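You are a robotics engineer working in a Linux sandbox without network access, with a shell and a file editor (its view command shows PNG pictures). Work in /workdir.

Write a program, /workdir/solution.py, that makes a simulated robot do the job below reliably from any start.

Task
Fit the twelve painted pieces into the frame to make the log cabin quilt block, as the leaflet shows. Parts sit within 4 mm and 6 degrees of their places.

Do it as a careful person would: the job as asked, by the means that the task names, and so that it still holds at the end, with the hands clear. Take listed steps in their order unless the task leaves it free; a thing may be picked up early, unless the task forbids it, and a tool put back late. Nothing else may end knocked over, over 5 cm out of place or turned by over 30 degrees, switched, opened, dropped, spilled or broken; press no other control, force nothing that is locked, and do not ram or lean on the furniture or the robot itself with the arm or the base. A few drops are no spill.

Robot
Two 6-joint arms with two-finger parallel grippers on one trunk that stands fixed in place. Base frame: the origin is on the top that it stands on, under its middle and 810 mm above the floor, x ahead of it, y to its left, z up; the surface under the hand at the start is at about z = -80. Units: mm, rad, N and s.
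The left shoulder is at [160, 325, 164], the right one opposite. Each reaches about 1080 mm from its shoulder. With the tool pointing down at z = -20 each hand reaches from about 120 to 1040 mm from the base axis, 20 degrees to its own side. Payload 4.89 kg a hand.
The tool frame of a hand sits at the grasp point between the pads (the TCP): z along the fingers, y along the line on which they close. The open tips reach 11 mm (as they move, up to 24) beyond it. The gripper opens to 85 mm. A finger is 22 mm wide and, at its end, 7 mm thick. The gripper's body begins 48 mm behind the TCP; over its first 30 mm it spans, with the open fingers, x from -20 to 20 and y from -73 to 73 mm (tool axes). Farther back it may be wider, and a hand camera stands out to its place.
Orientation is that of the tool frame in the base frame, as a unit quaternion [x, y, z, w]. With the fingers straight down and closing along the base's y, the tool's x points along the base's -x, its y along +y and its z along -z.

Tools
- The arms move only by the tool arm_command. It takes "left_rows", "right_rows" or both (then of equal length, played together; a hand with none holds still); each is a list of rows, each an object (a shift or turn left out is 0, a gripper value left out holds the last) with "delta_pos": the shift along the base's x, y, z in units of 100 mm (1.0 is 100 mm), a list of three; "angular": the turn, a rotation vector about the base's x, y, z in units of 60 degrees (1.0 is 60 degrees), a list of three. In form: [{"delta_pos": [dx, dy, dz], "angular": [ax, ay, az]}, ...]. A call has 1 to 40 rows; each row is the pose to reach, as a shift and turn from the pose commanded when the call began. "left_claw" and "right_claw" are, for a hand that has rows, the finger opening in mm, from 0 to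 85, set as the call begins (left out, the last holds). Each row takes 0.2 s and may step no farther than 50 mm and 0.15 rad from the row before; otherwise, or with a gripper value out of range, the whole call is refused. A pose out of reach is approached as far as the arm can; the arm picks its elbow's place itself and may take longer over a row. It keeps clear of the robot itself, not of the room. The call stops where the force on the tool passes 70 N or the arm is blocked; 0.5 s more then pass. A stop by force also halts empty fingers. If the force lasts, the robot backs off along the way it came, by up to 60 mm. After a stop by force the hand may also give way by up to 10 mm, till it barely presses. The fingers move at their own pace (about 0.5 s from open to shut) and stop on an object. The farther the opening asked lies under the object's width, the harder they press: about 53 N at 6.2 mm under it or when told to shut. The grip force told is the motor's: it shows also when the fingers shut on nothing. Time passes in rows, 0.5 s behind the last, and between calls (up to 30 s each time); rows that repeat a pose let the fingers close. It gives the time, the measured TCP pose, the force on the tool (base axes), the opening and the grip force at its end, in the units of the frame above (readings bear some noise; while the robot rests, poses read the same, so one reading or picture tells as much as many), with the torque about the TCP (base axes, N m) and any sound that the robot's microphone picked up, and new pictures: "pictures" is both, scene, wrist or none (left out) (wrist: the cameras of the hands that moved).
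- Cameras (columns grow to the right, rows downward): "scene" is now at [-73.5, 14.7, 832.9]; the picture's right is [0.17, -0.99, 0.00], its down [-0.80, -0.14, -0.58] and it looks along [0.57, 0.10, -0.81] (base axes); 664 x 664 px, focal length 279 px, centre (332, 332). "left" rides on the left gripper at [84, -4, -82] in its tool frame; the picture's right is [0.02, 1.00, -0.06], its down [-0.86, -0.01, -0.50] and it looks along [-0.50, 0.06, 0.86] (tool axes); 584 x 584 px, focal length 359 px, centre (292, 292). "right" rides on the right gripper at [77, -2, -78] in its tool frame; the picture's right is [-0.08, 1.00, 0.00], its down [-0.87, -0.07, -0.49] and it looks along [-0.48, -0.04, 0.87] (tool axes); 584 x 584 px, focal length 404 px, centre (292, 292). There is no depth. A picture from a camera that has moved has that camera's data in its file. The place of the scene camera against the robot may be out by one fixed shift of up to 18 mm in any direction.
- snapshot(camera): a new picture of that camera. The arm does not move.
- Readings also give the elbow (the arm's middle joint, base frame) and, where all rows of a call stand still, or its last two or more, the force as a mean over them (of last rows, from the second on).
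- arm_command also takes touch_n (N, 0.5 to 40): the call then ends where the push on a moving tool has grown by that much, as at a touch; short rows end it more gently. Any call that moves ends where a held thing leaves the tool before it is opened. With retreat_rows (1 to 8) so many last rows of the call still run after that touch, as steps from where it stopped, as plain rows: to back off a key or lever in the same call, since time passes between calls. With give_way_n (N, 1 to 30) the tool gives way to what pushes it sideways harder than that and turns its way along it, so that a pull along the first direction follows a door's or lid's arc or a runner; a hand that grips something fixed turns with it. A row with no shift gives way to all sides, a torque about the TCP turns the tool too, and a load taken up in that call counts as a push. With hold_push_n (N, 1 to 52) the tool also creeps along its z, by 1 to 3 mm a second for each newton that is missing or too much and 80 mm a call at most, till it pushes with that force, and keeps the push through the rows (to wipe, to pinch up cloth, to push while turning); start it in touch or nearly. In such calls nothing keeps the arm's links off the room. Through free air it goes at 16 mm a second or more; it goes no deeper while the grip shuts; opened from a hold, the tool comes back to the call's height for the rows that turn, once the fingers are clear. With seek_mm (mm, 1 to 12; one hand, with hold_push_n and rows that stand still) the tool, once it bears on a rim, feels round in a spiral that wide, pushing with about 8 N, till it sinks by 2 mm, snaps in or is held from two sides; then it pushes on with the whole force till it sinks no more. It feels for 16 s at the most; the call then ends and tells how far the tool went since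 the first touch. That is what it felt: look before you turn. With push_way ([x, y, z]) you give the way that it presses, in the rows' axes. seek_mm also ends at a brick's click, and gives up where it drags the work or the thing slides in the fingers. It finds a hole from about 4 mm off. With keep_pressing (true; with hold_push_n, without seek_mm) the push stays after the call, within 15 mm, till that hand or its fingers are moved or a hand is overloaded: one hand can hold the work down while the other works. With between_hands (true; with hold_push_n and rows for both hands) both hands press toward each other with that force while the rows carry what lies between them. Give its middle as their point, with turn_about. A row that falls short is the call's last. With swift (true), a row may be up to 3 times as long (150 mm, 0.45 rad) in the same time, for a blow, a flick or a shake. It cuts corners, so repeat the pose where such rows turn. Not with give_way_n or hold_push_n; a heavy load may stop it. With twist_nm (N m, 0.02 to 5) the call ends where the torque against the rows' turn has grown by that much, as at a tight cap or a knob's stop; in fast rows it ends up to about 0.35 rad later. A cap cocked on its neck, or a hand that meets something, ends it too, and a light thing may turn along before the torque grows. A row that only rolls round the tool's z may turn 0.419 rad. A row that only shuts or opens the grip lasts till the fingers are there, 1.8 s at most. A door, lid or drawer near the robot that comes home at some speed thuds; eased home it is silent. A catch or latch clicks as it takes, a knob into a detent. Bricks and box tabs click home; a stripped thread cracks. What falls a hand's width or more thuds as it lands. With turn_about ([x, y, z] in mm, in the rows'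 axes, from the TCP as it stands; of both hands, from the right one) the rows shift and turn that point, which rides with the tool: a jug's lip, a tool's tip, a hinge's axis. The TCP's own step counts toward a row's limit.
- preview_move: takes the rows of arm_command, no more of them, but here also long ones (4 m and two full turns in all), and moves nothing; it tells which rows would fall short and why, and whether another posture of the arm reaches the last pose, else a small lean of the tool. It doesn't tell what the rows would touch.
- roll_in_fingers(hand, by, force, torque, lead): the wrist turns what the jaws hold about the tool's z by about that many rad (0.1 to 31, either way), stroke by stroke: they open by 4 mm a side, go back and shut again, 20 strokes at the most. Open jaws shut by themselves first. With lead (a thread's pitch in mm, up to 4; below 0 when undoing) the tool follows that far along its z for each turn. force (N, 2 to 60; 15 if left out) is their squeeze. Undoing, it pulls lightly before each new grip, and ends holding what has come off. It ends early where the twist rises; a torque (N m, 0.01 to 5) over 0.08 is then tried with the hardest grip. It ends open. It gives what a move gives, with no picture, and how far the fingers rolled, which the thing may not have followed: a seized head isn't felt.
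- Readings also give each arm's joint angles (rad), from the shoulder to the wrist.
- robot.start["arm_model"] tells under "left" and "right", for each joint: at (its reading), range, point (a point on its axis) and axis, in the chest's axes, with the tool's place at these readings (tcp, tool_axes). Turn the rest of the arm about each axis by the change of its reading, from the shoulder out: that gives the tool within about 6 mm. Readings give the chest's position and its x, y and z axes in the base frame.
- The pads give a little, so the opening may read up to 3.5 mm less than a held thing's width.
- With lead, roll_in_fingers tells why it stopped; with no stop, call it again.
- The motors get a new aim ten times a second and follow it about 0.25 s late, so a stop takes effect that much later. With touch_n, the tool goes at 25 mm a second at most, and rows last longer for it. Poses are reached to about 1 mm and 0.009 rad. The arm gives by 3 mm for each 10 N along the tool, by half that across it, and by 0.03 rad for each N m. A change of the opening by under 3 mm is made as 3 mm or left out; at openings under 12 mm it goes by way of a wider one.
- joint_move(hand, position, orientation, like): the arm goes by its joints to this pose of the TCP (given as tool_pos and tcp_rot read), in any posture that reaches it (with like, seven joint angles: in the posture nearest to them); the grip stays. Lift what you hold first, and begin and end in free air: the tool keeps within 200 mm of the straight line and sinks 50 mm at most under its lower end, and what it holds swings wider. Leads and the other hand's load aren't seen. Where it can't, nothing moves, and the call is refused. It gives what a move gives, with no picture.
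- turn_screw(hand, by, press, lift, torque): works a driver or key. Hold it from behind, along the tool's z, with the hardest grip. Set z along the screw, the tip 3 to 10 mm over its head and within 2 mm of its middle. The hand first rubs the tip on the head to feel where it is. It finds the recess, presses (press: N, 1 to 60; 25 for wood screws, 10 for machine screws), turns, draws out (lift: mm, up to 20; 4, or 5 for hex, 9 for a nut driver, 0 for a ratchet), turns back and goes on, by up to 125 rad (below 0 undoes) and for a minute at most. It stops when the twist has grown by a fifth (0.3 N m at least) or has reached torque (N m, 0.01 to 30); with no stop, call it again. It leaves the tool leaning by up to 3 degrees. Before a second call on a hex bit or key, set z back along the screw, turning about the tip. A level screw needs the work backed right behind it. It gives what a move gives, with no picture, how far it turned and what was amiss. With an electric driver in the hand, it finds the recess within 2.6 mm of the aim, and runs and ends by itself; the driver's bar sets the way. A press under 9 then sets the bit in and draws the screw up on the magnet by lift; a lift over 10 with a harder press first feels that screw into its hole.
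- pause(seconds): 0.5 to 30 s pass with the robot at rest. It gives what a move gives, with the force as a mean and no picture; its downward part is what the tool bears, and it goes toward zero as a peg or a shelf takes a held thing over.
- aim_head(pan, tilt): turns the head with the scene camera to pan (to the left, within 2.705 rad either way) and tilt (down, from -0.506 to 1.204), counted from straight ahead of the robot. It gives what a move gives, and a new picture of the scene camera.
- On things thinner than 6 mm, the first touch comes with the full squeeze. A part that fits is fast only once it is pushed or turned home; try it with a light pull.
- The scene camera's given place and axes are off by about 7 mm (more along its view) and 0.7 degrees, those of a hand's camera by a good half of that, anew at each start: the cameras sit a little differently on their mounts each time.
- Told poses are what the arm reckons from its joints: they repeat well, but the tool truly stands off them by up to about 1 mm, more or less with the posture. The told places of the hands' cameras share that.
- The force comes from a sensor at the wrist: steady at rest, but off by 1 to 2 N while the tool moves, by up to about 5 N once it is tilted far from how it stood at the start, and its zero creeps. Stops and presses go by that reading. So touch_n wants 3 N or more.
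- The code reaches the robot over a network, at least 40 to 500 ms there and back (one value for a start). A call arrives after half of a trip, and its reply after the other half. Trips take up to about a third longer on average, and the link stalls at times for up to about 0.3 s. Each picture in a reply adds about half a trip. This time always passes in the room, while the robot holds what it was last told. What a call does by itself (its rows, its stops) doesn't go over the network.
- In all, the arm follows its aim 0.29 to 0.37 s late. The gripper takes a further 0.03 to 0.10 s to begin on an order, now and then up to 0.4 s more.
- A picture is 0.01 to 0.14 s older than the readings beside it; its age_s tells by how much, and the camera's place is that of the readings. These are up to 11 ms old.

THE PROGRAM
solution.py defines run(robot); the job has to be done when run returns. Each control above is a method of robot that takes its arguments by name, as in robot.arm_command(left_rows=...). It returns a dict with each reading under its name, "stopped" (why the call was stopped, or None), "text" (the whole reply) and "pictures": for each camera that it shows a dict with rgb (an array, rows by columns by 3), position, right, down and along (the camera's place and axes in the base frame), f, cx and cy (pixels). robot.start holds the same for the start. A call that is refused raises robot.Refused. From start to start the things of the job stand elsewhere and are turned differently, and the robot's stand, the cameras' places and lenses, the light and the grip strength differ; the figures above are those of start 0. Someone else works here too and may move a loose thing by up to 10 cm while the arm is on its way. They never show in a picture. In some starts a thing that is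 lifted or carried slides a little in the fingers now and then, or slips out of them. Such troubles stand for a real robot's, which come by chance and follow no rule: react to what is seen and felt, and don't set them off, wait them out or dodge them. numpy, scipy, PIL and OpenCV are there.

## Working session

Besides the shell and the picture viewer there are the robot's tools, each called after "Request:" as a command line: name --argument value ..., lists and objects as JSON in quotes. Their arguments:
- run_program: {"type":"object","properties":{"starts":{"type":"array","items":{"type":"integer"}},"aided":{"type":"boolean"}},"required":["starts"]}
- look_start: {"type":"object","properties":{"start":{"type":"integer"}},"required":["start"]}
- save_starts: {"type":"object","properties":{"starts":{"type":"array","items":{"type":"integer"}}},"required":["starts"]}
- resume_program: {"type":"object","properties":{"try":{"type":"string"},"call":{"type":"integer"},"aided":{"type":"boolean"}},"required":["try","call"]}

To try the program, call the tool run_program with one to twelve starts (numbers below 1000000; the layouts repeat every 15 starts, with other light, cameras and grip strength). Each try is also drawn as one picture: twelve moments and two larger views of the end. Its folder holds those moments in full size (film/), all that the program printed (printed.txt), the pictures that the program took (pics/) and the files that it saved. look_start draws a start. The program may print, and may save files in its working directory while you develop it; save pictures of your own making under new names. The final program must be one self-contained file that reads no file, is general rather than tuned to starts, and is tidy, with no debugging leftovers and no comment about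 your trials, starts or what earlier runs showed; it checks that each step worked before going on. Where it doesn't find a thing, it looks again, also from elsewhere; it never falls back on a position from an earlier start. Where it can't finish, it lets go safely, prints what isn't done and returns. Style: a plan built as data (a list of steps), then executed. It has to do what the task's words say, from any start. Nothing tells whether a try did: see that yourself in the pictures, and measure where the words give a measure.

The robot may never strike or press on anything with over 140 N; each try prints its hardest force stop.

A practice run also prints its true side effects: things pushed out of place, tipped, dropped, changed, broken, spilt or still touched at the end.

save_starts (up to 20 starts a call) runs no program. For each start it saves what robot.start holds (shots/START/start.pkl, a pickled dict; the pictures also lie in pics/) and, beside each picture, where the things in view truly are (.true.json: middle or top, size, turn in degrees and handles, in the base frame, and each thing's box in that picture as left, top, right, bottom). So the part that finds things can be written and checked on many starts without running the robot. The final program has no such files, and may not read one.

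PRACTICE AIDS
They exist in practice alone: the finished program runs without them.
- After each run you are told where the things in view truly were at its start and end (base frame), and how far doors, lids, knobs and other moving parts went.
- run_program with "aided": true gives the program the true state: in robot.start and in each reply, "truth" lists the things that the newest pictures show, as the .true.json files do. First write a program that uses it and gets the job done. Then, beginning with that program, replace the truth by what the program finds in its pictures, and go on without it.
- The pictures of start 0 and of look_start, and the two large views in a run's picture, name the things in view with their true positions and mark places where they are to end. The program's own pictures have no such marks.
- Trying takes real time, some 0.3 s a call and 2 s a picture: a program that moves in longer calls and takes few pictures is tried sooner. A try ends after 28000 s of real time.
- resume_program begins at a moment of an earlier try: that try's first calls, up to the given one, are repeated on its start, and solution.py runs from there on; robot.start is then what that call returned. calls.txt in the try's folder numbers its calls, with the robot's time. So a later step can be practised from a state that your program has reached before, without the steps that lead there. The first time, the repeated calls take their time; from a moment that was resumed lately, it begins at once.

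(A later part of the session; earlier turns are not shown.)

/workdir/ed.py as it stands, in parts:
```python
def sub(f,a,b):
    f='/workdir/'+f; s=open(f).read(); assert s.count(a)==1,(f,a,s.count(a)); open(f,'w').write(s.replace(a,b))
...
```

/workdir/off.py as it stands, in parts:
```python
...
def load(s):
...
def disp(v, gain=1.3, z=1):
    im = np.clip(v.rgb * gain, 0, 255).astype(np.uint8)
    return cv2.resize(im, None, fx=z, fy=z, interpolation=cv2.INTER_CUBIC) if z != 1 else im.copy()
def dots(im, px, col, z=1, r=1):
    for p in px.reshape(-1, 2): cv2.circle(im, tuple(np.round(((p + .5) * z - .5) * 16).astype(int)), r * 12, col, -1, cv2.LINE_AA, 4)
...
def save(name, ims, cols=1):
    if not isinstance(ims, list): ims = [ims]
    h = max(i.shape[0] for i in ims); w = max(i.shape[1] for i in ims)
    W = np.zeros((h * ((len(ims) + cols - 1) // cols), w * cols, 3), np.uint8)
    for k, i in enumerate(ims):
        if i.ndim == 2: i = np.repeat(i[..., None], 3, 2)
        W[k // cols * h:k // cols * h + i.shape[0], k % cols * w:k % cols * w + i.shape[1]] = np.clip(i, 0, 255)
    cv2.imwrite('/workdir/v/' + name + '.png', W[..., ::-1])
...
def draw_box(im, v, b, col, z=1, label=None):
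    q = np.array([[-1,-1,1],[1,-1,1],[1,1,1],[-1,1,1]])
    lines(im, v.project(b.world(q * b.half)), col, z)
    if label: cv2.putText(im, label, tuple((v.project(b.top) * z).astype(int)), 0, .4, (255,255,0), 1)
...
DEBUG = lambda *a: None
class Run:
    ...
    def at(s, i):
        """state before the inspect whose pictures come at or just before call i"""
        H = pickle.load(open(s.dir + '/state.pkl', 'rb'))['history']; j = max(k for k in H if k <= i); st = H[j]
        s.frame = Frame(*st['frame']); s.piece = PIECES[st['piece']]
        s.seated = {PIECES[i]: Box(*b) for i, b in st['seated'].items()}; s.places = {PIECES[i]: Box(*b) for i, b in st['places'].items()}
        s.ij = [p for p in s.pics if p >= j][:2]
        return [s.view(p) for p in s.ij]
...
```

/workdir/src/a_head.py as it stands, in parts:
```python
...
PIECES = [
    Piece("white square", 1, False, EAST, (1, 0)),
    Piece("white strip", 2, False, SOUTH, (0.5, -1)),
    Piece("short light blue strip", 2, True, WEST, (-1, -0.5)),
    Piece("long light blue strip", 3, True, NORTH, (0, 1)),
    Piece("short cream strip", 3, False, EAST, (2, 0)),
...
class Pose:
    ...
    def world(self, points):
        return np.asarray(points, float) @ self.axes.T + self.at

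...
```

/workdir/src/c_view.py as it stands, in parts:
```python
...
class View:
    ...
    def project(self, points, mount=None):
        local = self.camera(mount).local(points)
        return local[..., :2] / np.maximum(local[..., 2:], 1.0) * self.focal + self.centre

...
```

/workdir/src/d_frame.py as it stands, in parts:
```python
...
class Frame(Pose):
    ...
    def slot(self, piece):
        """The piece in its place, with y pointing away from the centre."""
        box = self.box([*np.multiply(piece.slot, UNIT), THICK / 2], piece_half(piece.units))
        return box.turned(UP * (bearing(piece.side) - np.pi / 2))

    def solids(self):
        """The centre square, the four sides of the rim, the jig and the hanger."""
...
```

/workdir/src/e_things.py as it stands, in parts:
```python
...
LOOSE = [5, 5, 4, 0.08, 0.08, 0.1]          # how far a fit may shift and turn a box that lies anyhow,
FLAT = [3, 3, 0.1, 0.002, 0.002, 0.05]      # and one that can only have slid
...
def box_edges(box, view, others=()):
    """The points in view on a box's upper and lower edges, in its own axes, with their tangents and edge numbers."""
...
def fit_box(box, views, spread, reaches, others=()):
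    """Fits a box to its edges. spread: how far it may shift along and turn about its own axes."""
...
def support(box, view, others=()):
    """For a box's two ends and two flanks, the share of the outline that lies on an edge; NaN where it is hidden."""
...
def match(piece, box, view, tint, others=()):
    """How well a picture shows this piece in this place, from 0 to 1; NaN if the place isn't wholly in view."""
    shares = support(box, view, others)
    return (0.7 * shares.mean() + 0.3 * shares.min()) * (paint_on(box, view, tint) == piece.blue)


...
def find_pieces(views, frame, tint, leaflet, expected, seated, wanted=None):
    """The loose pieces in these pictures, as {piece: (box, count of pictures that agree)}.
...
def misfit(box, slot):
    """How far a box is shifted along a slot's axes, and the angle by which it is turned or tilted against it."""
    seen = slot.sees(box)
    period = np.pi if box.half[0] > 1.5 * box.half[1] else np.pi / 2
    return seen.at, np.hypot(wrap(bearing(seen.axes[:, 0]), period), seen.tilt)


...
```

```bash
cd /workdir && cat src/e_things.py src/f_grip.py
```

```text
# ---------------------------------------------------------------- the table, the leaflet and the pieces

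LEAFLET_SLOPE, LEAFLET_ASPECT = np.pi / 3, 0.72
LOOSE = [5, 5, 4, 0.08, 0.08, 0.1]          # how far a fit may shift and turn a box that lies anyhow,
FLAT = [3, 3, 0.1, 0.002, 0.002, 0.05]      # and one that can only have slid


def table_tint(frame, views):
    """The table's blueness and greenness, taken from around the frame."""
    square = np.array([heading(angle) for angle in np.arange(0, 2 * np.pi, 0.03)])
    square /= np.abs(square).max(1, keepdims=True)
    points = frame.point(np.vstack([square * (JIG_OUT + gap) for gap in (10, 30, 50)]) + TABLE_TOP * UP)
    return np.median(np.vstack([view.colour(points)[view.shows(points)] for view in views]) @ TINT, axis=0)


def bareness(views, tint, points):
    """For each point, the count of pictures that show bare table there, less those that show something else."""
    total = 0.0
    for view in views:
        off = np.linalg.norm(sample(view.tint, view.project(points)) - tint, axis=-1)
        total = total + view.shows(points) * np.clip((0.045 - off) / 0.015, -1, 1)
    return total


class Table:
    """Where the table has room, as the first pictures show it. pieces: the boxes that lay on it then."""

    def __init__(self, frame, views, tint, pieces):
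        self.views, self.tint, self.pieces = views, tint, pieces
        grid = level_grid(frame.at, 560, 8, frame.level(TABLE_TOP))
        labels, _ = ndimage.label(ndimage.binary_opening(bareness(views, tint, grid) > 0, iterations=2))
        around = labels[(np.abs(frame.local(grid)).max(-1) < 200) & (labels > 0)]
        self.edges = ConvexHull(grid[np.isin(labels, around)][:, :2]).equations

    def from_edge(self, point):
        return -(point[..., :2] @ self.edges[:, :2].T + self.edges[:, 2]).max(-1)

    def is_free(self, points):
        """Whether nothing but pieces was seen at these points."""
        free = bareness(self.views, self.tint, points) > 0
        for box in self.pieces:
            free |= box.distance(points) < 20
        return free.mean() > 0.97 and self.from_edge(points).min() > 15


def find_leaflet(frame, views, tint):
    """The leaning leaflet north of the frame, as a box that takes in its stand."""
    def card(distance, yaw):
        axes = frame.axes @ turn(yaw * UP) @ turn([LEAFLET_SLOPE, 0, 0])
        return Pose(frame.world([0, distance, TABLE_TOP + 5]), axes)

    def profile(cards, xs, ys):
        points = np.array([[c.world([[x, y, 0] for y in ys]) for x in xs] for c in cards])
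        return np.clip(bareness(views, tint, points), -1, 1).mean(-1)

    cards = [card(*place) for place in product(np.arange(140, 340, 4.0), np.arange(-0.4, 0.4, 0.02))]
    xs = np.arange(-120, 121, 30.0)
    lower_edge = (profile(cards, xs, [-9, -5, -2]) - profile(cards, xs, [2, 5, 9, 30])).mean(1)
    best = cards[lower_edge.argmax()]
    xs = np.arange(-400, 400, 2.0)
    paper = -np.cumsum(profile([best], xs, [5, 10, 20, 30, 45, 60])[0])
    length = xs[None] - xs[:, None]
    cover = (paper[None] - paper[:, None]) * (length > 360) * (length < 480)
    left, right = xs[list(np.unravel_index(cover.argmax(), cover.shape))]
    if lower_edge.max() < 1.0 or cover.max() < 120:
        raise Trouble("the leaflet doesn't show")
    half = np.array([1, LEAFLET_ASPECT, 0.5]) * (right - left) / 2
    return Box(best.world([(left + right) / 2, half[1], -half[2]]), best.axes, half)


def box_edges(box, view, others=()):
    """The points in view on a box's upper and lower edges, in its own axes, with their tangents and edge numbers."""
    eye = view.camera().at
    points, tangents, numbers = [], [], []
    for number, (axis, sign, level) in enumerate(product((0, 1), (-1, 1), (1, -1))):
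        if level > 0 or sign * box.local(eye)[axis] > box.half[axis]:
            count = int(np.sqrt(box.half[1 - axis]) * (2.2 if level > 0 else 1.1))
            row = np.full((count, 3), float(level))
            row[:, axis], row[:, 1 - axis] = sign, np.linspace(-1, 1, count) * (1 - 3.5 / box.half[1 - axis])
            points.append(row * (box.half - BEVEL))
            tangents += [np.eye(3)[1 - axis]] * count
            numbers += [number] * count
    points = np.vstack(points)
    shown = view.shows(box.world(points), others)
    return points[shown], np.array(tangents)[shown], np.array(numbers)[shown]


def fit_box(box, views, spread, reaches, others=()):
    """Fits a box to its edges. spread: how far it may shift along and turn about its own axes."""
    def moved(x):
        return box.carries(Box(x[:3], turn(x[3:]), box.half))

    def edges(x, view):
        trial = moved(x)
        points, tangents, _ = box_edges(trial, view, others)
        return points, trial.world(points), tangents @ trial.axes.T

    x, _ = fit_edges(views, edges, lambda x, view, keys: view.project(moved(x).world(keys)), np.zeros(6), spread, reaches)
    return moved(x)


def support(box, view, others=()):
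    """For a box's two ends and two flanks, the share of the outline that lies on an edge; NaN where it is hidden."""
    points, tangents, numbers = box_edges(box, view, others)
    if not len(points):
        return np.full(4, np.nan)
    pixels, normals, good = view.find_edges(box.world(points), tangents @ box.axes.T, 2.5)
    misses = [np.abs(((pixels - view.project(box.world(points * [1, 1, z]))) * normals).sum(1)) for z in (1, -1)]
    hits = good * np.clip(1.5 - np.minimum(misses[0], misses[1] + 0.6) / 1.2, 0, 1)
    weights = np.where(numbers % 2, 0.6, 1.0)
    counts = np.bincount(numbers // 2, weights, 4)
    return np.where(counts >= 3, np.bincount(numbers // 2, weights * hits, 4) / np.maximum(counts, 1), np.nan)


def paint_of(tints):
    """From tints against the table's: True for blue paint, False for light paint, None for anything else."""
    blueness, greenness = np.median(tints, axis=0)
    if np.percentile(tints[:, 0], 15) > 0.055 and greenness < -0.05:
        return True
    even = np.percentile(np.linalg.norm(tints - [blueness, greenness], axis=1), 85) < 0.035
    if even and -0.2 < blueness < 0.05 and np.hypot(blueness, greenness) > 0.033 and -0.22 < greenness < 0.05:
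        return False
    return None


def paint_on(box, view, tint):
    points = box.world(np.array(list(product(np.linspace(-0.75, 0.75, 12), (-0.5, 0, 0.5), [1]))) * box.half)
    points = points[view.shows(points)]
    return paint_of(sample(view.tint, view.project(points)) - tint) if len(points) > 3 else None


def patches(view, tint):
    """The outlines of the evenly coloured patches in a picture that may be paint."""
    def slope(image):
        return np.sqrt(sum(cv2.Sobel(image, -1, dx, 1 - dx) ** 2 for dx in (0, 1)).sum(-1))

    shading, hue = slope(cv2.GaussianBlur(view.log @ VIVID, (0, 0), 1.0)), slope(view.tint)
    masks = [shading < level * np.median(shading) for level in (3.5, 2, 6)] + [hue < 2.5 * np.median(hue)]
    masks.append(cv2.erode(view.tint[..., 0], np.ones((5, 5))) > tint[0] + 0.06)
    for mask in masks:
        _, labels, stats, _ = cv2.connectedComponentsWithStats(np.uint8(mask * view.past_gripper()), connectivity=4)
        for label in np.flatnonzero((stats[1:, 4] > 60) & (stats[1:, 4] < 60000)) + 1:
            left, top, width, height = stats[label, :4]
            window = np.s_[top - 2:top + height + 2, left - 2:left + width + 2]
            patch = labels[window] == label
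            if paint_of(view.tint[window][patch] - tint) is not None:
                patch = cv2.dilate(np.uint8(patch), cv2.getStructuringElement(cv2.MORPH_ELLIPSE, (5, 5)))
                yield cv2.findContours(patch, cv2.RETR_EXTERNAL, cv2.CHAIN_APPROX_SIMPLE)[0][0][:, 0] + [left - 2, top - 2]


def guess_boxes(view, outline, frame):
    """Boxes that a patch may be the top of, with or without the faces toward the camera."""
    eye = view.camera().at
    for foot, on_side in product((TABLE_TOP, -6, 1, 8, THICK), (False, True)):
        height = 2 * piece_half(1, frame.scale, on_side)[2]
        flat = np.float32(view.on_level(outline, frame.level(foot) + height)[:, :2])
        middle, size, angle = cv2.minAreaRect(flat)
        top = np.array([*middle, frame.level(foot) + height])
        if cv2.contourArea(flat) < 0.72 * np.prod(size) or not view.looks_down_on(top):
            return
        for quarter, units in product((0, 1), range(1, 8)):
            axes, half = turn(UP * np.radians(angle + 90 * quarter)), piece_half(units, frame.scale, on_side)
            ray = (top - eye) @ axes
            spare, slack = np.roll(size, quarter) - 2 * half[:2], 3 + 0.03 * half[:2]
            if (spare > -slack).all() and (spare < height * np.abs(ray[:2] / ray[2]) + slack).all():
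                yield units, Box(top + axes @ [*(np.sign(ray[:2]) * np.maximum(spare, 0) / 2), -half[2]], axes, half)


def match(piece, box, view, tint, others=()):
    """How well a picture shows this piece in this place, from 0 to 1; NaN if the place isn't wholly in view."""
    shares = support(box, view, others)
    return (0.7 * shares.mean() + 0.3 * shares.min()) * (paint_on(box, view, tint) == piece.blue)


def candidates(view, frame, tint, known):
    """The pieces that one picture seems to show besides the known boxes, as (match, piece, box)."""
    kinds = {(piece.units, piece.blue): piece for piece in PIECES}
    found, known = [], list(known)
    for outline in patches(view, tint):
        behind = view.on_level(outline.mean(0), frame.level(TABLE_TOP))
        if np.abs(frame.local(behind)).max() > 520:
            continue
        for units, box in guess_boxes(view, outline, frame):
            if any(other.hides(view.camera().at, box.at) for other in known):
                continue
            on_table = box.at[2] - box.half[2] < frame.level(TABLE_TOP + 1)
            box = fit_box(box, [view], [4, 4, 2, 0.01, 0.01, 0.1] if on_table else LOOSE, [4, 2.5, 1.5])
            piece = kinds.get((units, paint_on(box, view, tint)))
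            merit = match(piece, box, view, tint) if piece else 0.0
            if merit > 0.65:
                found.append((merit, piece, box))
            if merit > 0.95 and on_table:
                known.append(replace(box, half=box.half + 30 * UP))
    return found


def leaning_boxes(piece, views, frame, tint):
    """Boxes at any tilt for a piece, from the corners of a face as a pair of pictures shows them."""
    eyes = [view.camera().at for view in views]
    hulls = [[cv2.convexHull(np.float32(outline)) for outline in patches(view, tint)] for view in views]
    faces = [[view.rays(cv2.approxPolyN(hull, 4).reshape(4, 2)) for hull in found if len(hull) > 3]
             for view, found in zip(views, hulls)]
    for a, b, first in product(*faces, range(4)):
        b = np.roll(b, first, axis=0)
        normals = np.cross(a, b)
        if np.abs(unit(normals) @ (eyes[1] - eyes[0])).max() > 5:
            continue
        depths = (np.cross(eyes[1] - eyes[0], b) * normals).sum(1) / (normals ** 2).sum(1)
        corners = eyes[0] + depths[:, None] * a
        sides = np.array([[-1, 1, 1, -1], [-1, -1, 1, 1]]) @ corners / 2
        for (along, across), on_side in product((sides, sides[::-1]), (False, True)):
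            half = piece_half(piece.units, frame.scale, on_side)
            x, z = unit(along), unit(np.cross(along, across))
            z *= np.sign(z @ (eyes[0] - corners[0]))
            box = Box(corners.mean(0) - half[2] * z, np.stack([x, np.cross(z, x), z], 1), half)
            wrong = np.abs(np.linalg.norm([along, across], axis=1) - 2 * half[:2]) - 0.06 * half[:2]
            if wrong.max() < 5 and TABLE_TOP < frame.local(box.at)[2] < 3 * THICK:
                yield upright(box)


def upright(box):
    """The same box with its z axis through the face that is turned up most."""
    if box.axes[2, 2] >= abs(box.axes[2, 1]):
        return box
    return replace(box, half=box.half[[0, 2, 1]]).turned([-np.sign(box.axes[2, 1]) * np.pi / 2, 0, 0])


def overlap(box, other):
    spine = box.world(np.linspace(-1, 1, 15)[:, None] * [box.half[0] - 6, 0, 0])
    return other.distance(spine).min() < 3


def weigh(guesses, views, frame, tint, others):
    """Fits guessed (piece, box) to all the pictures. Gives (merit, piece, box, count of pictures that agree)."""
    tried, weighed = [], []
    for piece, box in guesses:
        alike = [b for p, b in tried if p == piece and b.half[2] == box.half[2]]
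        if any(np.abs(b.distance(box.corners())).max() < 2 for b in alike):
            continue
        facing = [view for view in views if view.looks_down_on(box.top) and view.shows(box.corners()).any()]
        showing = [view for view in facing if paint_on(box, view, tint) == piece.blue]
        fitted = fit_box(box, showing, LOOSE, [6, 4, 2.5, 1.5], others)
        tried += [(piece, box), (piece, fitted)]
        matches = np.array([match(piece, fitted, view, tint, others) for view in facing])
        aloft = abs(fitted.corners()[:, 2].min() - frame.level(TABLE_TOP)) > 5
        merit = np.nansum(np.maximum(matches - 0.6, -0.25)) - 0.1 * aloft
        weighed.append((merit, piece, fitted, (matches > 0.65).sum()))
    return weighed


def find_pieces(views, frame, tint, leaflet, expected, seated, wanted=None):
    """The loose pieces in these pictures, as {piece: (box, count of pictures that agree)}.

    expected: where pieces were last seen. seated: those that are in their slots.
    wanted: a piece to look harder for, in a pair of pictures.
    """
    others = [leaflet, *seated.values(), *frame.solids()[:5]]
    guesses = [guess for view in views for guess in candidates(view, frame, tint, [leaflet, *seated.values()])]
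    guesses = [(piece, box) for _, piece, box in sorted(guesses, key=lambda guess: -guess[0]) if piece not in seated]
    weighed = weigh([*expected.items(), *guesses], views, frame, tint, others)
    if wanted and not any(piece == wanted and merit > 0.55 for merit, piece, *_ in weighed):
        weighed += weigh([(wanted, box) for box in leaning_boxes(wanted, views, frame, tint)], views, frame, tint, others)
    found = {}
    for merit, piece, box, agreeing in sorted(weighed, key=lambda entry: -entry[0]):
        taken = [*others[1:], *(other for other, _ in found.values())]
        if merit > 0.1 and piece not in found and not any(overlap(box, other) for other in taken):
            found[piece] = at_rest(box, frame), agreeing
    return found


def follow_piece(piece, box, views, tint, others):
    """Where pictures show a piece that lay in the block, or None. The seam at one of its ends may not show."""
    box = fit_box(box, views, FLAT, [5, 3, 2, 1.5], others)
    shares = np.nan_to_num(np.fmax.reduce([support(box, view, others) for view in views]), nan=0.61)
    repainted = any(paint_on(box, view, tint) == (not piece.blue) for view in views)
    return box if shares[:2].max() > 0.6 and shares[2:].mean() > 0.6 and not repainted else None


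def at_rest(box, frame):
    """The box laid exactly flat, if it is seen lying about flat on the table, in the frame or on the block."""
    inside = np.abs(frame.local(box.at)[:2]).max() < RIM_IN * frame.scale
    for foot in (0, THICK) if inside else (TABLE_TOP,):
        height = frame.level(foot) + box.half[2]
        if box.half[0] * abs(box.axes[2, 0]) < 1.5 and box.tilt < 0.13 and abs(box.at[2] - height) < (1.8 if inside else 3):
            return Box(np.r_[box.top[:2], height], turn(UP * bearing(box.axes[:, 0])), box.half)
    return box


def misfit(box, slot):
    """How far a box is shifted along a slot's axes, and the angle by which it is turned or tilted against it."""
    seen = slot.sees(box)
    period = np.pi if box.half[0] > 1.5 * box.half[1] else np.pi / 2
    return seen.at, np.hypot(wrap(bearing(seen.axes[:, 0]), period), seen.tilt)


def is_seated(box, slot):
    (along, out, up), angle = misfit(box, slot)
    level = box.half[2] < box.half[1] and abs(up) < 1 and box.tilt < 0.01
    return level and abs(along) < 2.5 and -2.8 < out < 2.2 and np.hypot(along, out) < 3.1 and angle < 0.05


def is_near(box, slot):
    """Whether a piece lies so that pushes can bring it home. One that leans sideways on the rim would jam."""
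    shift, angle = misfit(box, slot)
    low = slot.local(box.corners())[:, 2].max() < slot.half[2] + 11 and abs(box.axes[2, 1]) < 0.16
    return box.half[2] < box.half[1] and low and (np.abs(shift) < [10, 11, 6]).all() and angle < 0.35


def held_piece(box, view):
    """Where the hand camera shows a piece that is gripped across and may have slid between the pads."""
    def merit(fit):
        return np.nan_to_num(support(fit, view)[:2], nan=0.7).sum()

    quarter = UP * np.pi / 2 * (abs(box.axes[:, 0] @ view.tool.axes[:, 0]) < 0.5)
    box = box.turned(quarter)
    best = fit_box(box, [view], [1, 1, 0.1, 0.001, 0.001, 0.01], [8, 5, 3, 2])
    if merit(best) < 1.4:
        starts = [box.shifted(box.axes @ [along, 0, down]).turned([0, pitch, 0])
                  for along, down, pitch in product((0, -4, 4, -8, 8), (0, -2), (0, -0.07, 0.07))]
        slid = max((fit_box(start, [view], [3, 1, 0.7, 0.003, 0.02, 0.01], [8, 5, 3, 2]) for start in starts), key=merit)
        if merit(slid) > merit(best) + 0.4:
            best = slid
        DEBUG('** slid?', merit(slid), best is slid)
    DEBUG('held', support(best, view))
    return best.turned(-quarter)
# ---------------------------------------------------------------- grips

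GRIP_DEPTH = 4.3        # the fingers hold only so much of a piece, which lets it sink below the rim beside its neighbours
SQUEEZE = 4.2           # they close to this much under its width: a firm hold, with little to fling a piece that slips
STRAIGHT = [(0.0, 0.0)]
LEANING = list(product(np.radians(np.arange(-60, 61, 10)), np.radians([0, -8, 8, -14, 14, -20, 20])))   # pitch, roll


@dataclass(frozen=True)
class Grip:
    hand: Pose
    width: float        # of the piece between the pads
    opening: float
    square: bool        # straight from above and across a piece that lies flat, so that it can go into the frame


def clearance(points, obstacles):
    return min(box.distance(points).min() for box in obstacles)


def grips(box, arm, obstacles, leans):
    """The grips on a box that the arm can reach with the fingers clear, the best first."""
    scale, on_side = min(box.half[1:]) * 2 / THICK, box.half[2] > box.half[1]
    obstacles = [other for other in obstacles if other.distance(box.at) < 250]
    options = []
    for quarter in range(4):
        length, width = 2 * np.roll(box.half[:2], quarter)
        base = box.turned(UP * quarter * np.pi / 2)
        twist = abs(wrap(bearing(base.axes[:, 0]) - bearing(box.at - arm.base)))
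        alongs = [along for along in np.arange(-80, 81, 8.0) if abs(along) < length / 2 - 7 and width < 78]
        across = not on_side and box.tilt < 0.001 and width < 1.1 * UNIT * scale
        for along, (pitch, roll), margin in product(alongs, leans, (5.0, 2.5)):
            square = across and not pitch and not roll and abs(along) < 0.2 * length + 3
            cost = (abs(along) + 2 * max(length / 2 + along - 80, 0)) / 40 + 0.05 * twist + 2 / margin
            options.append((cost + 2 * abs(pitch) + 8 * abs(roll) + 3 * (not square),
                            base, width, along, pitch, roll, margin, square))
    for _, base, width, along, pitch, roll, margin, square in sorted(options, key=lambda option: option[0]):
        axes = turn([roll, 0, 0]) @ turn([0, pitch, 0]) @ hand_axes(0)
        opening = min(width + 2 * margin + 8 * abs(roll), 85)
        tips = gripper_outline(opening)[:, :2] - [0, 0, tip_reach(width)]
        deepest = 2 * box.half[2] - 2 + (tips @ axes.T)[..., 2].min()
        depth = GRIP_DEPTH * scale if square else min(deepest, 6 if on_side else 5 + margin)
        tip = np.array([along, -np.tan(roll) * 3, box.half[2] - depth])
        hand = base.carries(Pose(tip - axes[:, 2] * tip_reach(width), axes))
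        if arm.posture(hand) and clearance(hand.world(gripper_outline(opening)), obstacles) > margin / 2 - 0.5:
            if all(arm.room(hand.shifted(way)) > 8 for way in (0, -40 * hand.axes[:, 2], 60 * UP)):
                yield Grip(hand, width, opening, square)
```

```bash
cd /workdir && cat dev_tail.py off.py ed.py pv.py dbg.sh; ls runs | tail -30; df -h /workdir | tail -1
```

```text
INJECT = 0.0
class _Log:
    def __init__(s, robot):
        s._r = robot; s.log = [('start', {}, robot.start)]; s.start = robot.start; s.Refused = robot.Refused
    def __getattr__(s, n):
        f = getattr(s._r, n)
        def g(**k):
            r = f(**k); keep = dict(r)
            keep['pictures'] = {c: {**{a: b for a, b in p.items() if a != 'rgb'}, 'png': cv2.imencode('.png', p['rgb'])[1]} for c, p in r['pictures'].items()}
            s.log.append((n, k, keep)); return r
        return g
_run = run
_B = []
_init = Builder.__init__
def _init2(s, r): _init(s, r); _B.append(s)
Builder.__init__ = _init2
_play = Arm.play
_rng = np.random.default_rng()
def _play2(s, poses, claw=None, picture=False, **o):
    if INJECT and s.load is not None and picture and len(poses) > 3 and _rng.random() < INJECT:
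        n = max(1, len(poses) - int(_rng.integers(0, 9)))
        _play(s, poses[:n])
        DEBUG('== test drop', _B[0].held.name, _B[0].frame.local(s.pose.at))
        return _play(s, poses[n:n + 3] or poses[-1:], claw=s.reading('width') + 6, picture=picture, **o)
    return _play(s, poses, claw, picture, **o)
Arm.play = _play2
_inspect = Builder.inspect
_S = {}
def _state(b):
    t = lambda x: (x.at, x.axes, x.half)
    return dict(frame=(b.frame.at, b.frame.axes, b.frame.scale), mount=b.arm.mount, tint=b.tint, side=b.arm.side, leaflet=t(b.arm.leaflet),
                seated={PIECES.index(p): t(x) for p, x in b.seated.items()}, places={PIECES.index(p): t(x) for p, x in b.places.items()})
def _inspect2(b, piece, *a):
    _S[len(b.robot.log)] = dict(_state(b), piece=PIECES.index(piece))
    n = _inspect(b, piece, *a)
    if n < 2: DEBUG('  inspect', piece.name, n, b.frame.local(a[0]), a[1])
    return n
Builder.inspect = _inspect2
def run(robot):
    import pickle, builtins, time, traceback
    r = _Log(robot)
    dbg = open('debug.txt', 'w')
    def both(*a):
        builtins.print(f'[{len(r.log)-1}]', *(str(x)[:110] for x in a)); DEBUG('**', *(str(x)[:160] for x in a))
    globals()['print'] = both
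    globals()['DEBUG'] = lambda *a: builtins.print(f'[{len(r.log)-1}]', *(round(x, 3) if isinstance(x, float) else x for x in a), file=dbg, flush=True)
    np.set_printoptions(precision=2, suppress=True, linewidth=170)
    try:
        _run(r)
    except Exception:
        DEBUG('**', traceback.format_exc()); raise
    finally:
        b = _B[0]
        truth = r.snapshot(camera='scene').get('truth') or []
        pickle.dump(r.log, open('log.pkl', 'wb'))
        if b.arm and b.arm.leaflet:
            pickle.dump(dict(_state(b), history=_S), open('state.pkl', 'wb'))
            errs = []
            for p in PIECES:
                slot = b.frame.slot(p)
                ts = [t for t in truth if t['name'].startswith('painted') and round(t['size'][0] / b.frame.scale / 24) == p.units]
                t = min(ts, key=lambda t: np.linalg.norm(slot.at - t['centre']), default=None)
                if t: errs.append((np.linalg.norm(slot.at - t['centre']), abs(np.degrees(wrap(np.radians(t['yaw']) - bearing(slot.axes[:, 0]), np.pi / 2))), t['tilt']))
            if errs: DEBUG('** RESULT', len(errs), 'mm', np.array(errs)[:, 0].round(1), 'deg', np.array(errs)[:, 1].max().round(1), 'tilts', sorted(set(e[2] for e in errs)), 'cpu', round(time.process_time()), 't', r.log[-2][2]['time_s'])
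import glob, pickle, os, re, sys
def load_src(g):
    for f in sorted(glob.glob('/workdir/src/*.py')): exec(compile(open(f).read(), f, 'exec'), g)
load_src(globals())
np.set_printoptions(precision=2, suppress=True, linewidth=170)
RUNS = {int(re.search(r'start(\d+)', d).group(1)): d for d in sorted(glob.glob('/workdir/runs/00[89]*') + glob.glob('/workdir/runs/010*'))}
def pose_of(r, side): return Pose(np.array(r[side+'_tool_pos']), Rotation.from_quat(r[side+'_tcp_rot']).as_matrix())
def load(s):
    log = pickle.load(open((RUNS[s] if s in RUNS else s) + '/log.pkl', 'rb'))
    side = [list(r['pictures'])[0] for n, k, r in log[1:] if r['pictures']][0]
    mount = np.zeros(8)
    views = [View(r['pictures'][side], mount, pose_of(r, side), r[side+'_width']) for n, k, r in log[1:] if side in r['pictures']]
    top = [pose_of(r, side).at[2] - 23.7 for n, k, r in log[1:] if 'touch_n' in k][0]
    truth = {}
    for n, k, r in log:
        for t in r.get('truth') or []:
            truth[(t['name'], tuple(t.get('centre', t.get('top', ()))))] = t
    return log, side, mount, views, top, list(truth.values())
def disp(v, gain=1.3, z=1):
    im = np.clip(v.rgb * gain, 0, 255).astype(np.uint8)
    return cv2.resize(im, None, fx=z, fy=z, interpolation=cv2.INTER_CUBIC) if z != 1 else im.copy()
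def dots(im, px, col, z=1, r=1):
    for p in px.reshape(-1, 2): cv2.circle(im, tuple(np.round(((p + .5) * z - .5) * 16).astype(int)), r * 12, col, -1, cv2.LINE_AA, 4)
def lines(im, px, col, z=1, closed=True):
    cv2.polylines(im, [np.round(((np.clip(px, -3000, 3000) + .5) * z - .5) * 16).astype(np.int32)], closed, col, 1, cv2.LINE_AA, 4)
def save(name, ims, cols=1):
    if not isinstance(ims, list): ims = [ims]
    h = max(i.shape[0] for i in ims); w = max(i.shape[1] for i in ims)
    W = np.zeros((h * ((len(ims) + cols - 1) // cols), w * cols, 3), np.uint8)
    for k, i in enumerate(ims):
        if i.ndim == 2: i = np.repeat(i[..., None], 3, 2)
        W[k // cols * h:k // cols * h + i.shape[0], k % cols * w:k % cols * w + i.shape[1]] = np.clip(i, 0, 255)
    cv2.imwrite('/workdir/v/' + name + '.png', W[..., ::-1])
def fitted(s):
    log, side, mount, V, top, truth = load(s)
    at, axes, k, m = pickle.load(open('/workdir/fits.pkl', 'rb'))[s]
    mount[:] = m
    return log, side, mount, V, truth, Frame(at, axes, k)
def true_boxes(truth, k):
    """truth boxes with piece index (by length, order within the same length is by list order and not known)"""
    out = []
    for t in truth:
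        if t['name'].startswith('painted'):
            n = round(t['size'][0] / k / 24)
            half = np.array([24 * n - .5, 23.5, 18]) * k / 2
            if 60 < t['tilt'] < 120: half = half[[0, 2, 1]]
            out.append((n, Box(np.array(t['centre']), turn(UP * np.radians(t['yaw'])), half), t['tilt']))
    return out
def draw_box(im, v, b, col, z=1, label=None):
    q = np.array([[-1,-1,1],[1,-1,1],[1,1,1],[-1,1,1]])
    lines(im, v.project(b.world(q * b.half)), col, z)
    if label: cv2.putText(im, label, tuple((v.project(b.top) * z).astype(int)), 0, .4, (255,255,0), 1)
def true_k(truth, k0):
    ks = np.arange(k0 - .02, k0 + .02, .0001); ok = np.ones(len(ks), bool)
    for t in truth:
        if t['name'].startswith('painted'):
            n = round(t['size'][0] / k0 / 24); nom = [24 * n - .5, 23.5, 18]
        elif t['name'] == 'block frame': nom = [204, 230]
        else: continue
        for a, b in zip(nom, t['size']): ok &= np.abs(a * ks - b) <= .51
    return ks[ok].mean(), np.ptp(ks[ok]) / 2
DEBUG = lambda *a: None
class Run:
    def __init__(s, d):
        d = sorted(glob.glob(f'/workdir/runs/{d}*'))[-1] if not os.path.isdir(f'/workdir/runs/{d}') else f'/workdir/runs/{d}'
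        s.dir = d; s.log = pickle.load(open(d + '/log.pkl', 'rb')); st = pickle.load(open(d + '/state.pkl', 'rb'))
        s.frame = Frame(*st['frame']); s.mount = st['mount']; s.tint = st['tint']; s.side = st['side']; s.leaflet = Box(*st['leaflet'])
        s.seated = {PIECES[i]: Box(*b) for i, b in st['seated'].items()}; s.places = {PIECES[i]: Box(*b) for i, b in st['places'].items()}
        s.pics = [i for i, (n, k, r) in enumerate(s.log) if s.side in r['pictures']]
    def view(s, i):
        r = s.log[i][2]; p = dict(r['pictures'][s.side]); p['rgb'] = cv2.imdecode(p['png'], 1)
        return View(p, s.mount, pose_of(r, s.side), r[s.side + '_width'])
    def pose(s, i): return pose_of(s.log[i][2], s.side)
    def show(s, a, b):
        for i in range(a, b + 1):
            n, k, r = s.log[i]
            print(i, r['time_s'], len(k.get(s.side + '_rows', [])), {a: round(b, 1) for a, b in k.items() if isinstance(b, float)}, s.frame.local(s.pose(i).world([0, 0, 23.7])), yaw_and_lean(s.pose(i).axes)[1][:2] * 1e3, r[s.side + '_contact_force'], r[s.side + '_width'], r[s.side + '_finger_force'], (r['stopped'] or '')[:70], '*' * len(r['pictures']))
    def at(s, i):
        """state before the inspect whose pictures come at or just before call i"""
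        H = pickle.load(open(s.dir + '/state.pkl', 'rb'))['history']; j = max(k for k in H if k <= i); st = H[j]
        s.frame = Frame(*st['frame']); s.piece = PIECES[st['piece']]
        s.seated = {PIECES[i]: Box(*b) for i, b in st['seated'].items()}; s.places = {PIECES[i]: Box(*b) for i, b in st['places'].items()}
        s.ij = [p for p in s.pics if p >= j][:2]
        return [s.view(p) for p in s.ij]
    def truth(s, i, near=130):
        for t in s.log[i][2].get('truth') or []:
            l = s.frame.local(np.array(t['centre']))
            if t['name'].startswith('painted') and np.abs(l).max() < near: print('   true', round(t['size'][0] / 24 / s.frame.scale), l.round(0), round(t['yaw'] - np.degrees(bearing(s.frame.axes[:, 0]))) % 180, t['tilt'])
def sub(f,a,b):
    f='/workdir/'+f; s=open(f).read(); assert s.count(a)==1,(f,a,s.count(a)); open(f,'w').write(s.replace(a,b))
def cut(f,a,b,new):
    """replace from a up to (not including) b; b None = to the end"""
    f='/workdir/'+f; s=open(f).read(); assert s.count(a)==1,(f,a,s.count(a)); i=s.index(a); j=len(s) if b is None else s.index(b,i+1); open(f,'w').write(s[:i]+new+s[j:])
from off import *
R=Run(sys.argv[1]);a,b=int(sys.argv[2]),int(sys.argv[3]);R.show(a,b)
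ims=[]
for i in R.pics:
    if a<=i<=b:
        im=disp(R.view(i));cv2.putText(im,str(i),(5,20),0,.6,(255,255,0));ims.append(im)
save('a',ims,3)
#!/bin/bash
# dbg.sh RUN from to
grep -v "frame moved\|held\| in \[\| load \[" /workdir/runs/$1/debug.txt | awk -F'[][]' -v a=${2:-0} -v b=${3:-9999} '$2>=a && $2<=b || !/^\[/' | sed 's/array//; s/np.float64//; s/  */ /g; s/light blue/lb/g; s/ strip//g; s/ 0.0 \[\]$//' | cut -c1-140
009_start24
009_start25
009_start26
009_start27
009_start28
010_start29
011_start28
012_start28
013_start20
013_start28
014_start15
014_start21
014_start22
014_start24
014_start27
014_start28
015_start15
015_start24
015_start28
016_start15
016_start24
016_start28
017_start16
017_start17
017_start18
017_start19
017_start23
017_start25
017_start26
017_start29
/dev/vda        252G  4.5G   77G   6% /
```

```bash
cd /workdir && python3 - <<'E'
from ed import *
sub('dev_tail.py',"piece=PIECES.index(piece))","piece=piece and PIECES.index(piece))")
sub('dev_tail.py',"if n < 2: DEBUG","if n < 2 and piece: DEBUG")
sub('off.py',"s.piece = PIECES[st['piece']]","s.piece = None if st['piece'] is None else PIECES[st['piece']]")
E
./dbg.sh 017_start23 325 440; grep RESULT runs/017*/debug.txt | cut -c1-200
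```

```text
[329] down [ 1.27 -1.53 4.34] [1.0, 0.7, -0.2] tip 0.4
[333] long grey [ 0.72 -3.12 2.21] 0.213 12.2 ['long grey']
[333] ** Fitting the long grey: the fingers can't get at it.
[335] long grey [ 0.77 -3.04 1.69] 0.194 11.1 ['long grey']
[335] ** Fitting the long grey: the fingers can't get at it.
[337] long grey [ 0.68 -3.03 2.38] 0.188 10.8 ['long grey']
[337] ** Fitting the long grey: the fingers can't get at it.
[339] long grey [ 0.72 -3.02 2.13] 0.184 10.6 ['long grey']
[339] ** Fitting the long grey: the fingers can't get at it.
[341] long grey [ 0.77 -2.99 1.6 ] 0.177 10.1 ['long grey']
[341] ** Fitting the long grey: the fingers can't get at it.
[343] long grey [ 0.65 -2.82 1.9 ] 0.166 9.5 ['long grey']
[343] ** Fitting the long grey: the fingers can't get at it.
[345] long grey [ 0.7 -2.75 1.91] 0.151 8.7 []
[348] pushed [ 5.63 15.44 27.17] 25.0 14.5 1
[351] long grey [ 0.78 -1.53 0. ] 0.0
[353] short navy [ 66.96 -294.93 -12.75] 1.424
[361] down [ 1.57 -1.04 4.23] [0.1, 0.4, -0.3] tip 0.2
[365] short navy [ 1.72 -1.33 0. ] 0.005
[368] inspect long navy 1 [-278.06 4.61 4.91] 277
[372] inspect long navy 1 [-277.8 4.8 4.9] 277
[374] long navy [-277.83 -65.48 -12.75] 0.029
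[384] long navy [-145.02 85.93 -12.75] 0.029
[389] == test drop long navy [-23.37 90.46 64.4 ]
[390] ** Fitting the long navy: it slipped out of the fingers.
[394] long navy [-22.02 15.07 7.42] 0.043 0.4 ['long navy']
[404] long navy [-25.35 88.83 -12.75] 0.038
[409] ** slid? 1.995 True
[413] end [ 2.57 -2.43 7.07] [1.1, 0.6, -0.5]
[415] down [ 2.59 -2.05 4.94] [0.0, 0.6, -0.8] tip 0.4
[419] long navy [ 0.61 -2.45 1.94] 0.188 10.8 ['long navy']
[419] ** Fitting the long navy: the fingers can't get at it.
[421] long navy [ 0.57 -2.19 1.86] 0.162 9.3 ['long navy']
[421] ** Fitting the long navy: the fingers can't get at it.
[423] long navy [ 0.6 -2.36 1.98] 0.184 10.5 ['long navy']
[423] ** Fitting the long navy: the fingers can't get at it.
[425] long navy [ 0.63 -2.48 1.98] 0.182 10.4 ['long navy']
[425] ** Fitting the long navy: the fingers can't get at it.
[427] long navy [ 0.66 -2.31 2.11] 0.169 9.7 ['long navy']
[427] ** Fitting the long navy: the fingers can't get at it.
[429] long navy [ 0.63 -2.28 1.82] 0.171 9.8 ['long navy']
[429] ** Fitting the long navy: the fingers can't get at it.
[431] long navy [ 0.56 -2.24 1.73] 0.169 9.7 ['long navy']
[431] ** Fitting the long navy: the fingers can't get at it.
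[433] long navy [ 0.98 -2.48 2.31] 0.182 10.4 ['long navy']
[433] ** Fitting the long navy: the fingers can't get at it.
[435] long navy [ 0.79 -2.41 1.95] 0.187 10.7 ['long navy']
[435] ** Fitting the long navy: the fingers can't get at it.
[437] long navy [ 0.56 -2.3 2.41] 0.175 10.0 ['long navy']
[437] ** Fitting the long navy: the fingers can't get at it.
[439] long navy [ 0.62 -2.24 1.89] 0.168 9.7 ['long navy']
[439] ** Fitting the long navy: the fingers can't get at it.
runs/017_start16/debug.txt:[331] ** RESULT 12 mm [0.8 1.4 2.1 1.7 0.5 1.3 2.2 2.4 1.7 1.4 2.6 1.8] deg 0.4 tilts [0, 180] cpu 109 t 910.1
runs/017_start17/debug.txt:[350] ** RESULT 12 mm [0.9 1.  0.8 0.6 0.6 0.7 1.  1.5 1.  0.6 1.4 1. ] deg 0.4 tilts [0, 180] cpu 141 t 1019.0
runs/017_start18/debug.txt:[519] ** RESULT 12 mm [0.5 0.5 0.4 0.9 0.5 0.4 0.9 1.3 1.4 1.1 1.  3.4] deg 0.9 tilts [0, 21, 180] cpu 350 t 1581.4
runs/017_start19/debug.txt:[303] ** RESULT 12 mm [0.6 0.7 0.2 1.5 0.3 0.6 0.8 1.1 1.2 0.8 1.8 1.4] deg 0.2 tilts [0] cpu 112 t 871.7
runs/017_start23/debug.txt:[471] ** RESULT 12 mm [0.8 1.2 0.8 1.1 1.  1.2 1.1 1.6 1.4 0.8 1.4 0.9] deg 0.4 tilts [0] cpu 367 t 1594.0
runs/017_start25/debug.txt:[292] ** RESULT 12 mm [0.5 1.3 0.9 1.  0.9 0.9 1.  0.7 0.6 0.5 0.5 0.5] deg 1.2 tilts [0] cpu 160 t 842.2
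runs/017_start26/debug.txt:[348] ** RESULT 12 mm [0.6 0.8 0.8 1.3 1.1 0.8 1.2 1.9 1.6 0.5 1.9 1.2] deg 0.5 tilts [0, 180] cpu 144 t 948.8
runs/017_start29/debug.txt:[338] ** RESULT 12 mm [0.5 0.5 0.5 0.6 0.8 0.5 0.7 0.7 1.1 0.6 1.2 0.6] deg 0.8 tilts [0, 180] cpu 141 t 925.9
```

```bash
cd /workdir && python3 - <<'E'
import glob,json,pickle,collections
for s in range(30):
    fs=glob.glob(f'shots/{s}/pics/*.true.json')
    T={}
    for f in fs:
        d=json.load(open(f))
        for t in (d if isinstance(d,list) else d.get('things',d)):
            T[(t['name'],tuple(t.get('centre',())))]=t
    print(s,collections.Counter(t['tilt'] for t in T.values() if t['name'].startswith('painted')))
E
grep RESULT runs/01[0-6]*/debug.txt | cut -c1-200
```

```text
0 Counter({0: 12})
1 Counter({0: 11})
2 Counter({0: 12})
3 Counter({0: 12})
4 Counter({0: 12})
5 Counter({0: 11, 180: 1})
6 Counter({0: 12})
7 Counter({0: 12})
8 Counter({0: 12})
9 Counter({0: 11, 12: 1})
10 Counter({0: 12})
11 Counter({0: 12})
12 Counter({0: 11, 10: 1})
13 Counter({0: 12})
14 Counter({0: 12})
15 Counter({0: 12})
16 Counter({0: 12})
17 Counter({0: 12})
18 Counter({0: 12})
19 Counter({0: 12})
20 Counter({0: 11, 90: 1})
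21 Counter({0: 12})
22 Counter({0: 12})
23 Counter({0: 12})
24 Counter({0: 11, 11: 1})
25 Counter({0: 12})
26 Counter({0: 12})
27 Counter({0: 11, 10: 1})
28 Counter({0: 12})
29 Counter({0: 12})
runs/015_start15/debug.txt:[249] ** RESULT 12 mm [0.8 0.9 0.9 0.5 0.8 0.6 1.  0.7 0.9 0.6 0.7 1.3] deg 0.8 tilts [0] cpu 110 t 700.9
runs/015_start24/debug.txt:[100] ** RESULT 12 mm [1043.8  143.5  169.4  182.3  131.   193.2  190.7  280.8  350.8  331.4  411.1  303.1] deg 35.6 tilts [0, 90] cpu 118 t 440.8
runs/015_start28/debug.txt:[261] ** RESULT 12 mm [0.6 0.7 0.7 0.7 0.2 0.3 1.2 1.4 0.8 0.8 1.1 0.6] deg 0.8 tilts [0] cpu 143 t 862.2
runs/016_start15/debug.txt:[337] ** RESULT 11 mm [172.3 176.9 211.5  66.8  63.2 209.3 274.  216.8 293.9 114.  198.5] deg 31.8 tilts [0] cpu 17 t 910.7
runs/016_start24/debug.txt:[332] ** RESULT 12 mm [148.1 143.6 169.6  69.9  66.8 193.5 190.7 280.7 350.6 331.6 411.2 303. ] deg 35.7 tilts [0, 11] cpu 17 t 1039.5
runs/016_start28/debug.txt:[336] ** RESULT 12 mm [137.6 137.1 138.7  68.8  65.1 194.8 169.9 198.6 283.1 307.6 349.2 246.9] deg 31.5 tilts [0] cpu 19 t 985.3
```

```bash
cd /workdir && cat > t30.py <<'E'
from off import *
ims=[]
for run,i in (('017_start23',419),('017_start23',333),('017_start25',285)):
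    R=Run(run); V=R.at(i); p=R.piece
    found=find_pieces(V,R.frame,R.tint,R.leaflet,R.places,R.seated,p)
    print(run,i,R.ij,p.name,misfit(found[p][0],R.frame.slot(p)))
    for v in V:
        im=disp(v,z=2); draw_box(im,v,found[p][0],(255,0,0),2)
        c=(v.project(found[p][0].top)*2).astype(int)
        ims.append(im[max(c[1]-280,0):c[1]+280,max(c[0]-120,0):c[0]+120])
save('a',ims,6)
E
python3 t30.py
```

```text
017_start23 419 [418, 419] long navy strip (array([ 0.21, -3.67,  1.94]), np.float64(0.18829183883353118))
017_start23 333 [332, 333] long grey strip (array([ 0.69, -3.02,  2.21]), np.float64(0.21271548577723756))
017_start25 285 [284, 285] long navy strip (array([ 0.52, -2.66,  1.91]), np.float64(0.19554149294064826))
```

View /workdir/v/a.png

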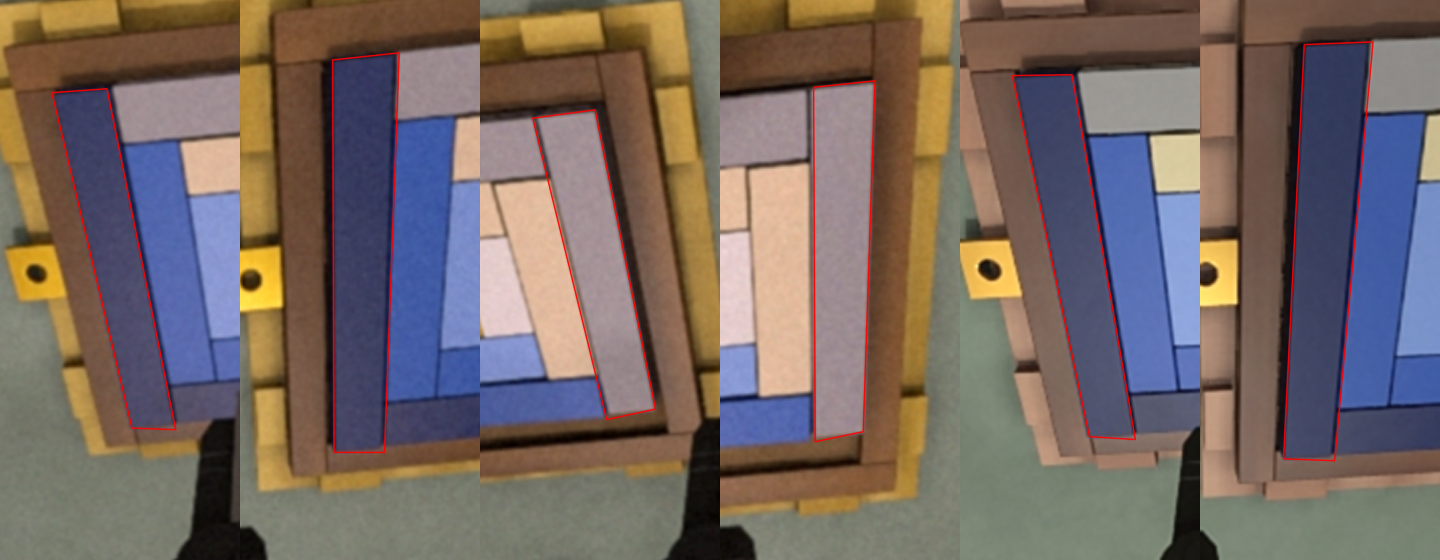

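```bash
cd /workdir && cat > t30.py <<'E'
from off import *
ims=[]
Z=6
for run,i in (('017_start23',419),('017_start23',333),('017_start25',285)):
    R=Run(run); V=R.at(i); p=R.piece
    others=[R.leaflet,*R.seated.values(),*R.frame.solids()[:5]]
    found=find_pieces(V,R.frame,R.tint,R.leaflet,R.places,R.seated,p)
    slot=R.frame.slot(p)
    flat=fit_box(slot,V,FLAT,[5,3,2,1.5],others)
    loose=fit_box(slot,V,LOOSE,[6,4,2.5,1.5],others)
    l2=fit_box(flat,V,LOOSE,[2.5,1.5],others)
    for n,b in (('found',found[p][0]),('flat',flat),('loose',loose),('l2',l2)):
        print(run,i,n,*misfit(b,slot),[support(b,v,others) for v in V],np.array([match(p,b,v,R.tint,others) for v in V]))
    for v in V:
        im=disp(v,z=Z,gain=1.6)
        for b,col in ((found[p][0],(255,0,0)),(flat,(0,255,0))):
            pts,_,_=box_edges(b,v,others); dots(im,v.project(b.world(pts)),col,Z,2)
        c=(v.project(found[p][0].world([found[p][0].half[0]*np.sign(found[p][0].axes[:,0]@-v.tool.axes[:,0])*0.6,0,9]))*Z).astype(int)
        ims.append(im[max(c[1]-250,0):c[1]+250,max(c[0]-200,0):c[0]+200])
save('a',ims,4)
E
python3 t30.py
```

```text
017_start23 419 found [ 0.21 -3.67  1.94] 0.18829183883353118 [array([0.93, 0.79, 0.87, 0.89]), array([1.  , 0.86, 1.  , 0.99])] [0.85 0.93]
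017_start23 419 flat [ 0.03 -1.87  0.  ] 0.005866715610347168 [array([1.  , 0.93, 0.46, 1.  ]), array([1.  , 1.  , 0.32, 0.98])] [0.73 0.67]
017_start23 419 loose [ 0.06 -1.86  0.53] 0.018205503110118496 [array([1.  , 0.93, 0.41, 1.  ]), array([1.  , 1.  , 0.5 , 0.96])] [0.71 0.76]
017_start23 419 l2 [ 0.03 -1.78  0.35] 0.02251642614926985 [array([1.  , 0.93, 0.38, 1.  ]), array([1.  , 1.  , 0.38, 0.98])] [0.69 0.7 ]
017_start23 333 found [ 0.69 -3.02  2.21] 0.21271548577723756 [array([0.75, 0.88, 1.  , 0.92]), array([0.87, 0.99, 0.96, 0.62])] [0.85 0.79]
017_start23 333 flat [ 1.06 -1.06  0.  ] 0.0014363943995299318 [array([0.82, 1.  , 0.43, 0.91]), array([1.  , 1.  , 0.55, 1.  ])] [0.68 0.79]
017_start23 333 loose [ 1.13 -0.69 -0.33] 0.04855420518071711 [array([0.94, 1.  , 0.29, 1.  ]), array([1.  , 1.  , 0.65, 1.  ])] [0.65 0.83]
017_start23 333 l2 [ 1.13 -0.7  -0.3 ] 0.04661546379591448 [array([0.94, 1.  , 0.29, 1.  ]), array([1.  , 1.  , 0.64, 1.  ])] [0.65 0.83]
017_start25 285 found [ 0.52 -2.66  1.91] 0.19554149294064826 [array([0.92, 0.91, 0.67, 0.67]), array([0.93, 1.  , 0.99, 1.  ])] [0.76 0.96]
017_start25 285 flat [ 0.32 -1.22  0.  ] 0.00594230617196852 [array([1.  , 0.93, 0.75, 0.86]), array([1.  , 1.  , 0.66, 0.87])] [0.85 0.82]
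017_start25 285 loose [ 0.4  -0.73  0.79] 0.03533849344647727 [array([1.  , 0.95, 0.51, 1.  ]), array([1.  , 1.  , 0.62, 0.93])] [0.76 0.81]
017_start25 285 l2 [ 0.41 -0.75  0.82] 0.033123637202729136 [array([1.  , 0.95, 0.49, 1.  ]), array([1.  , 1.  , 0.64, 0.93])] [0.75 0.81]
```

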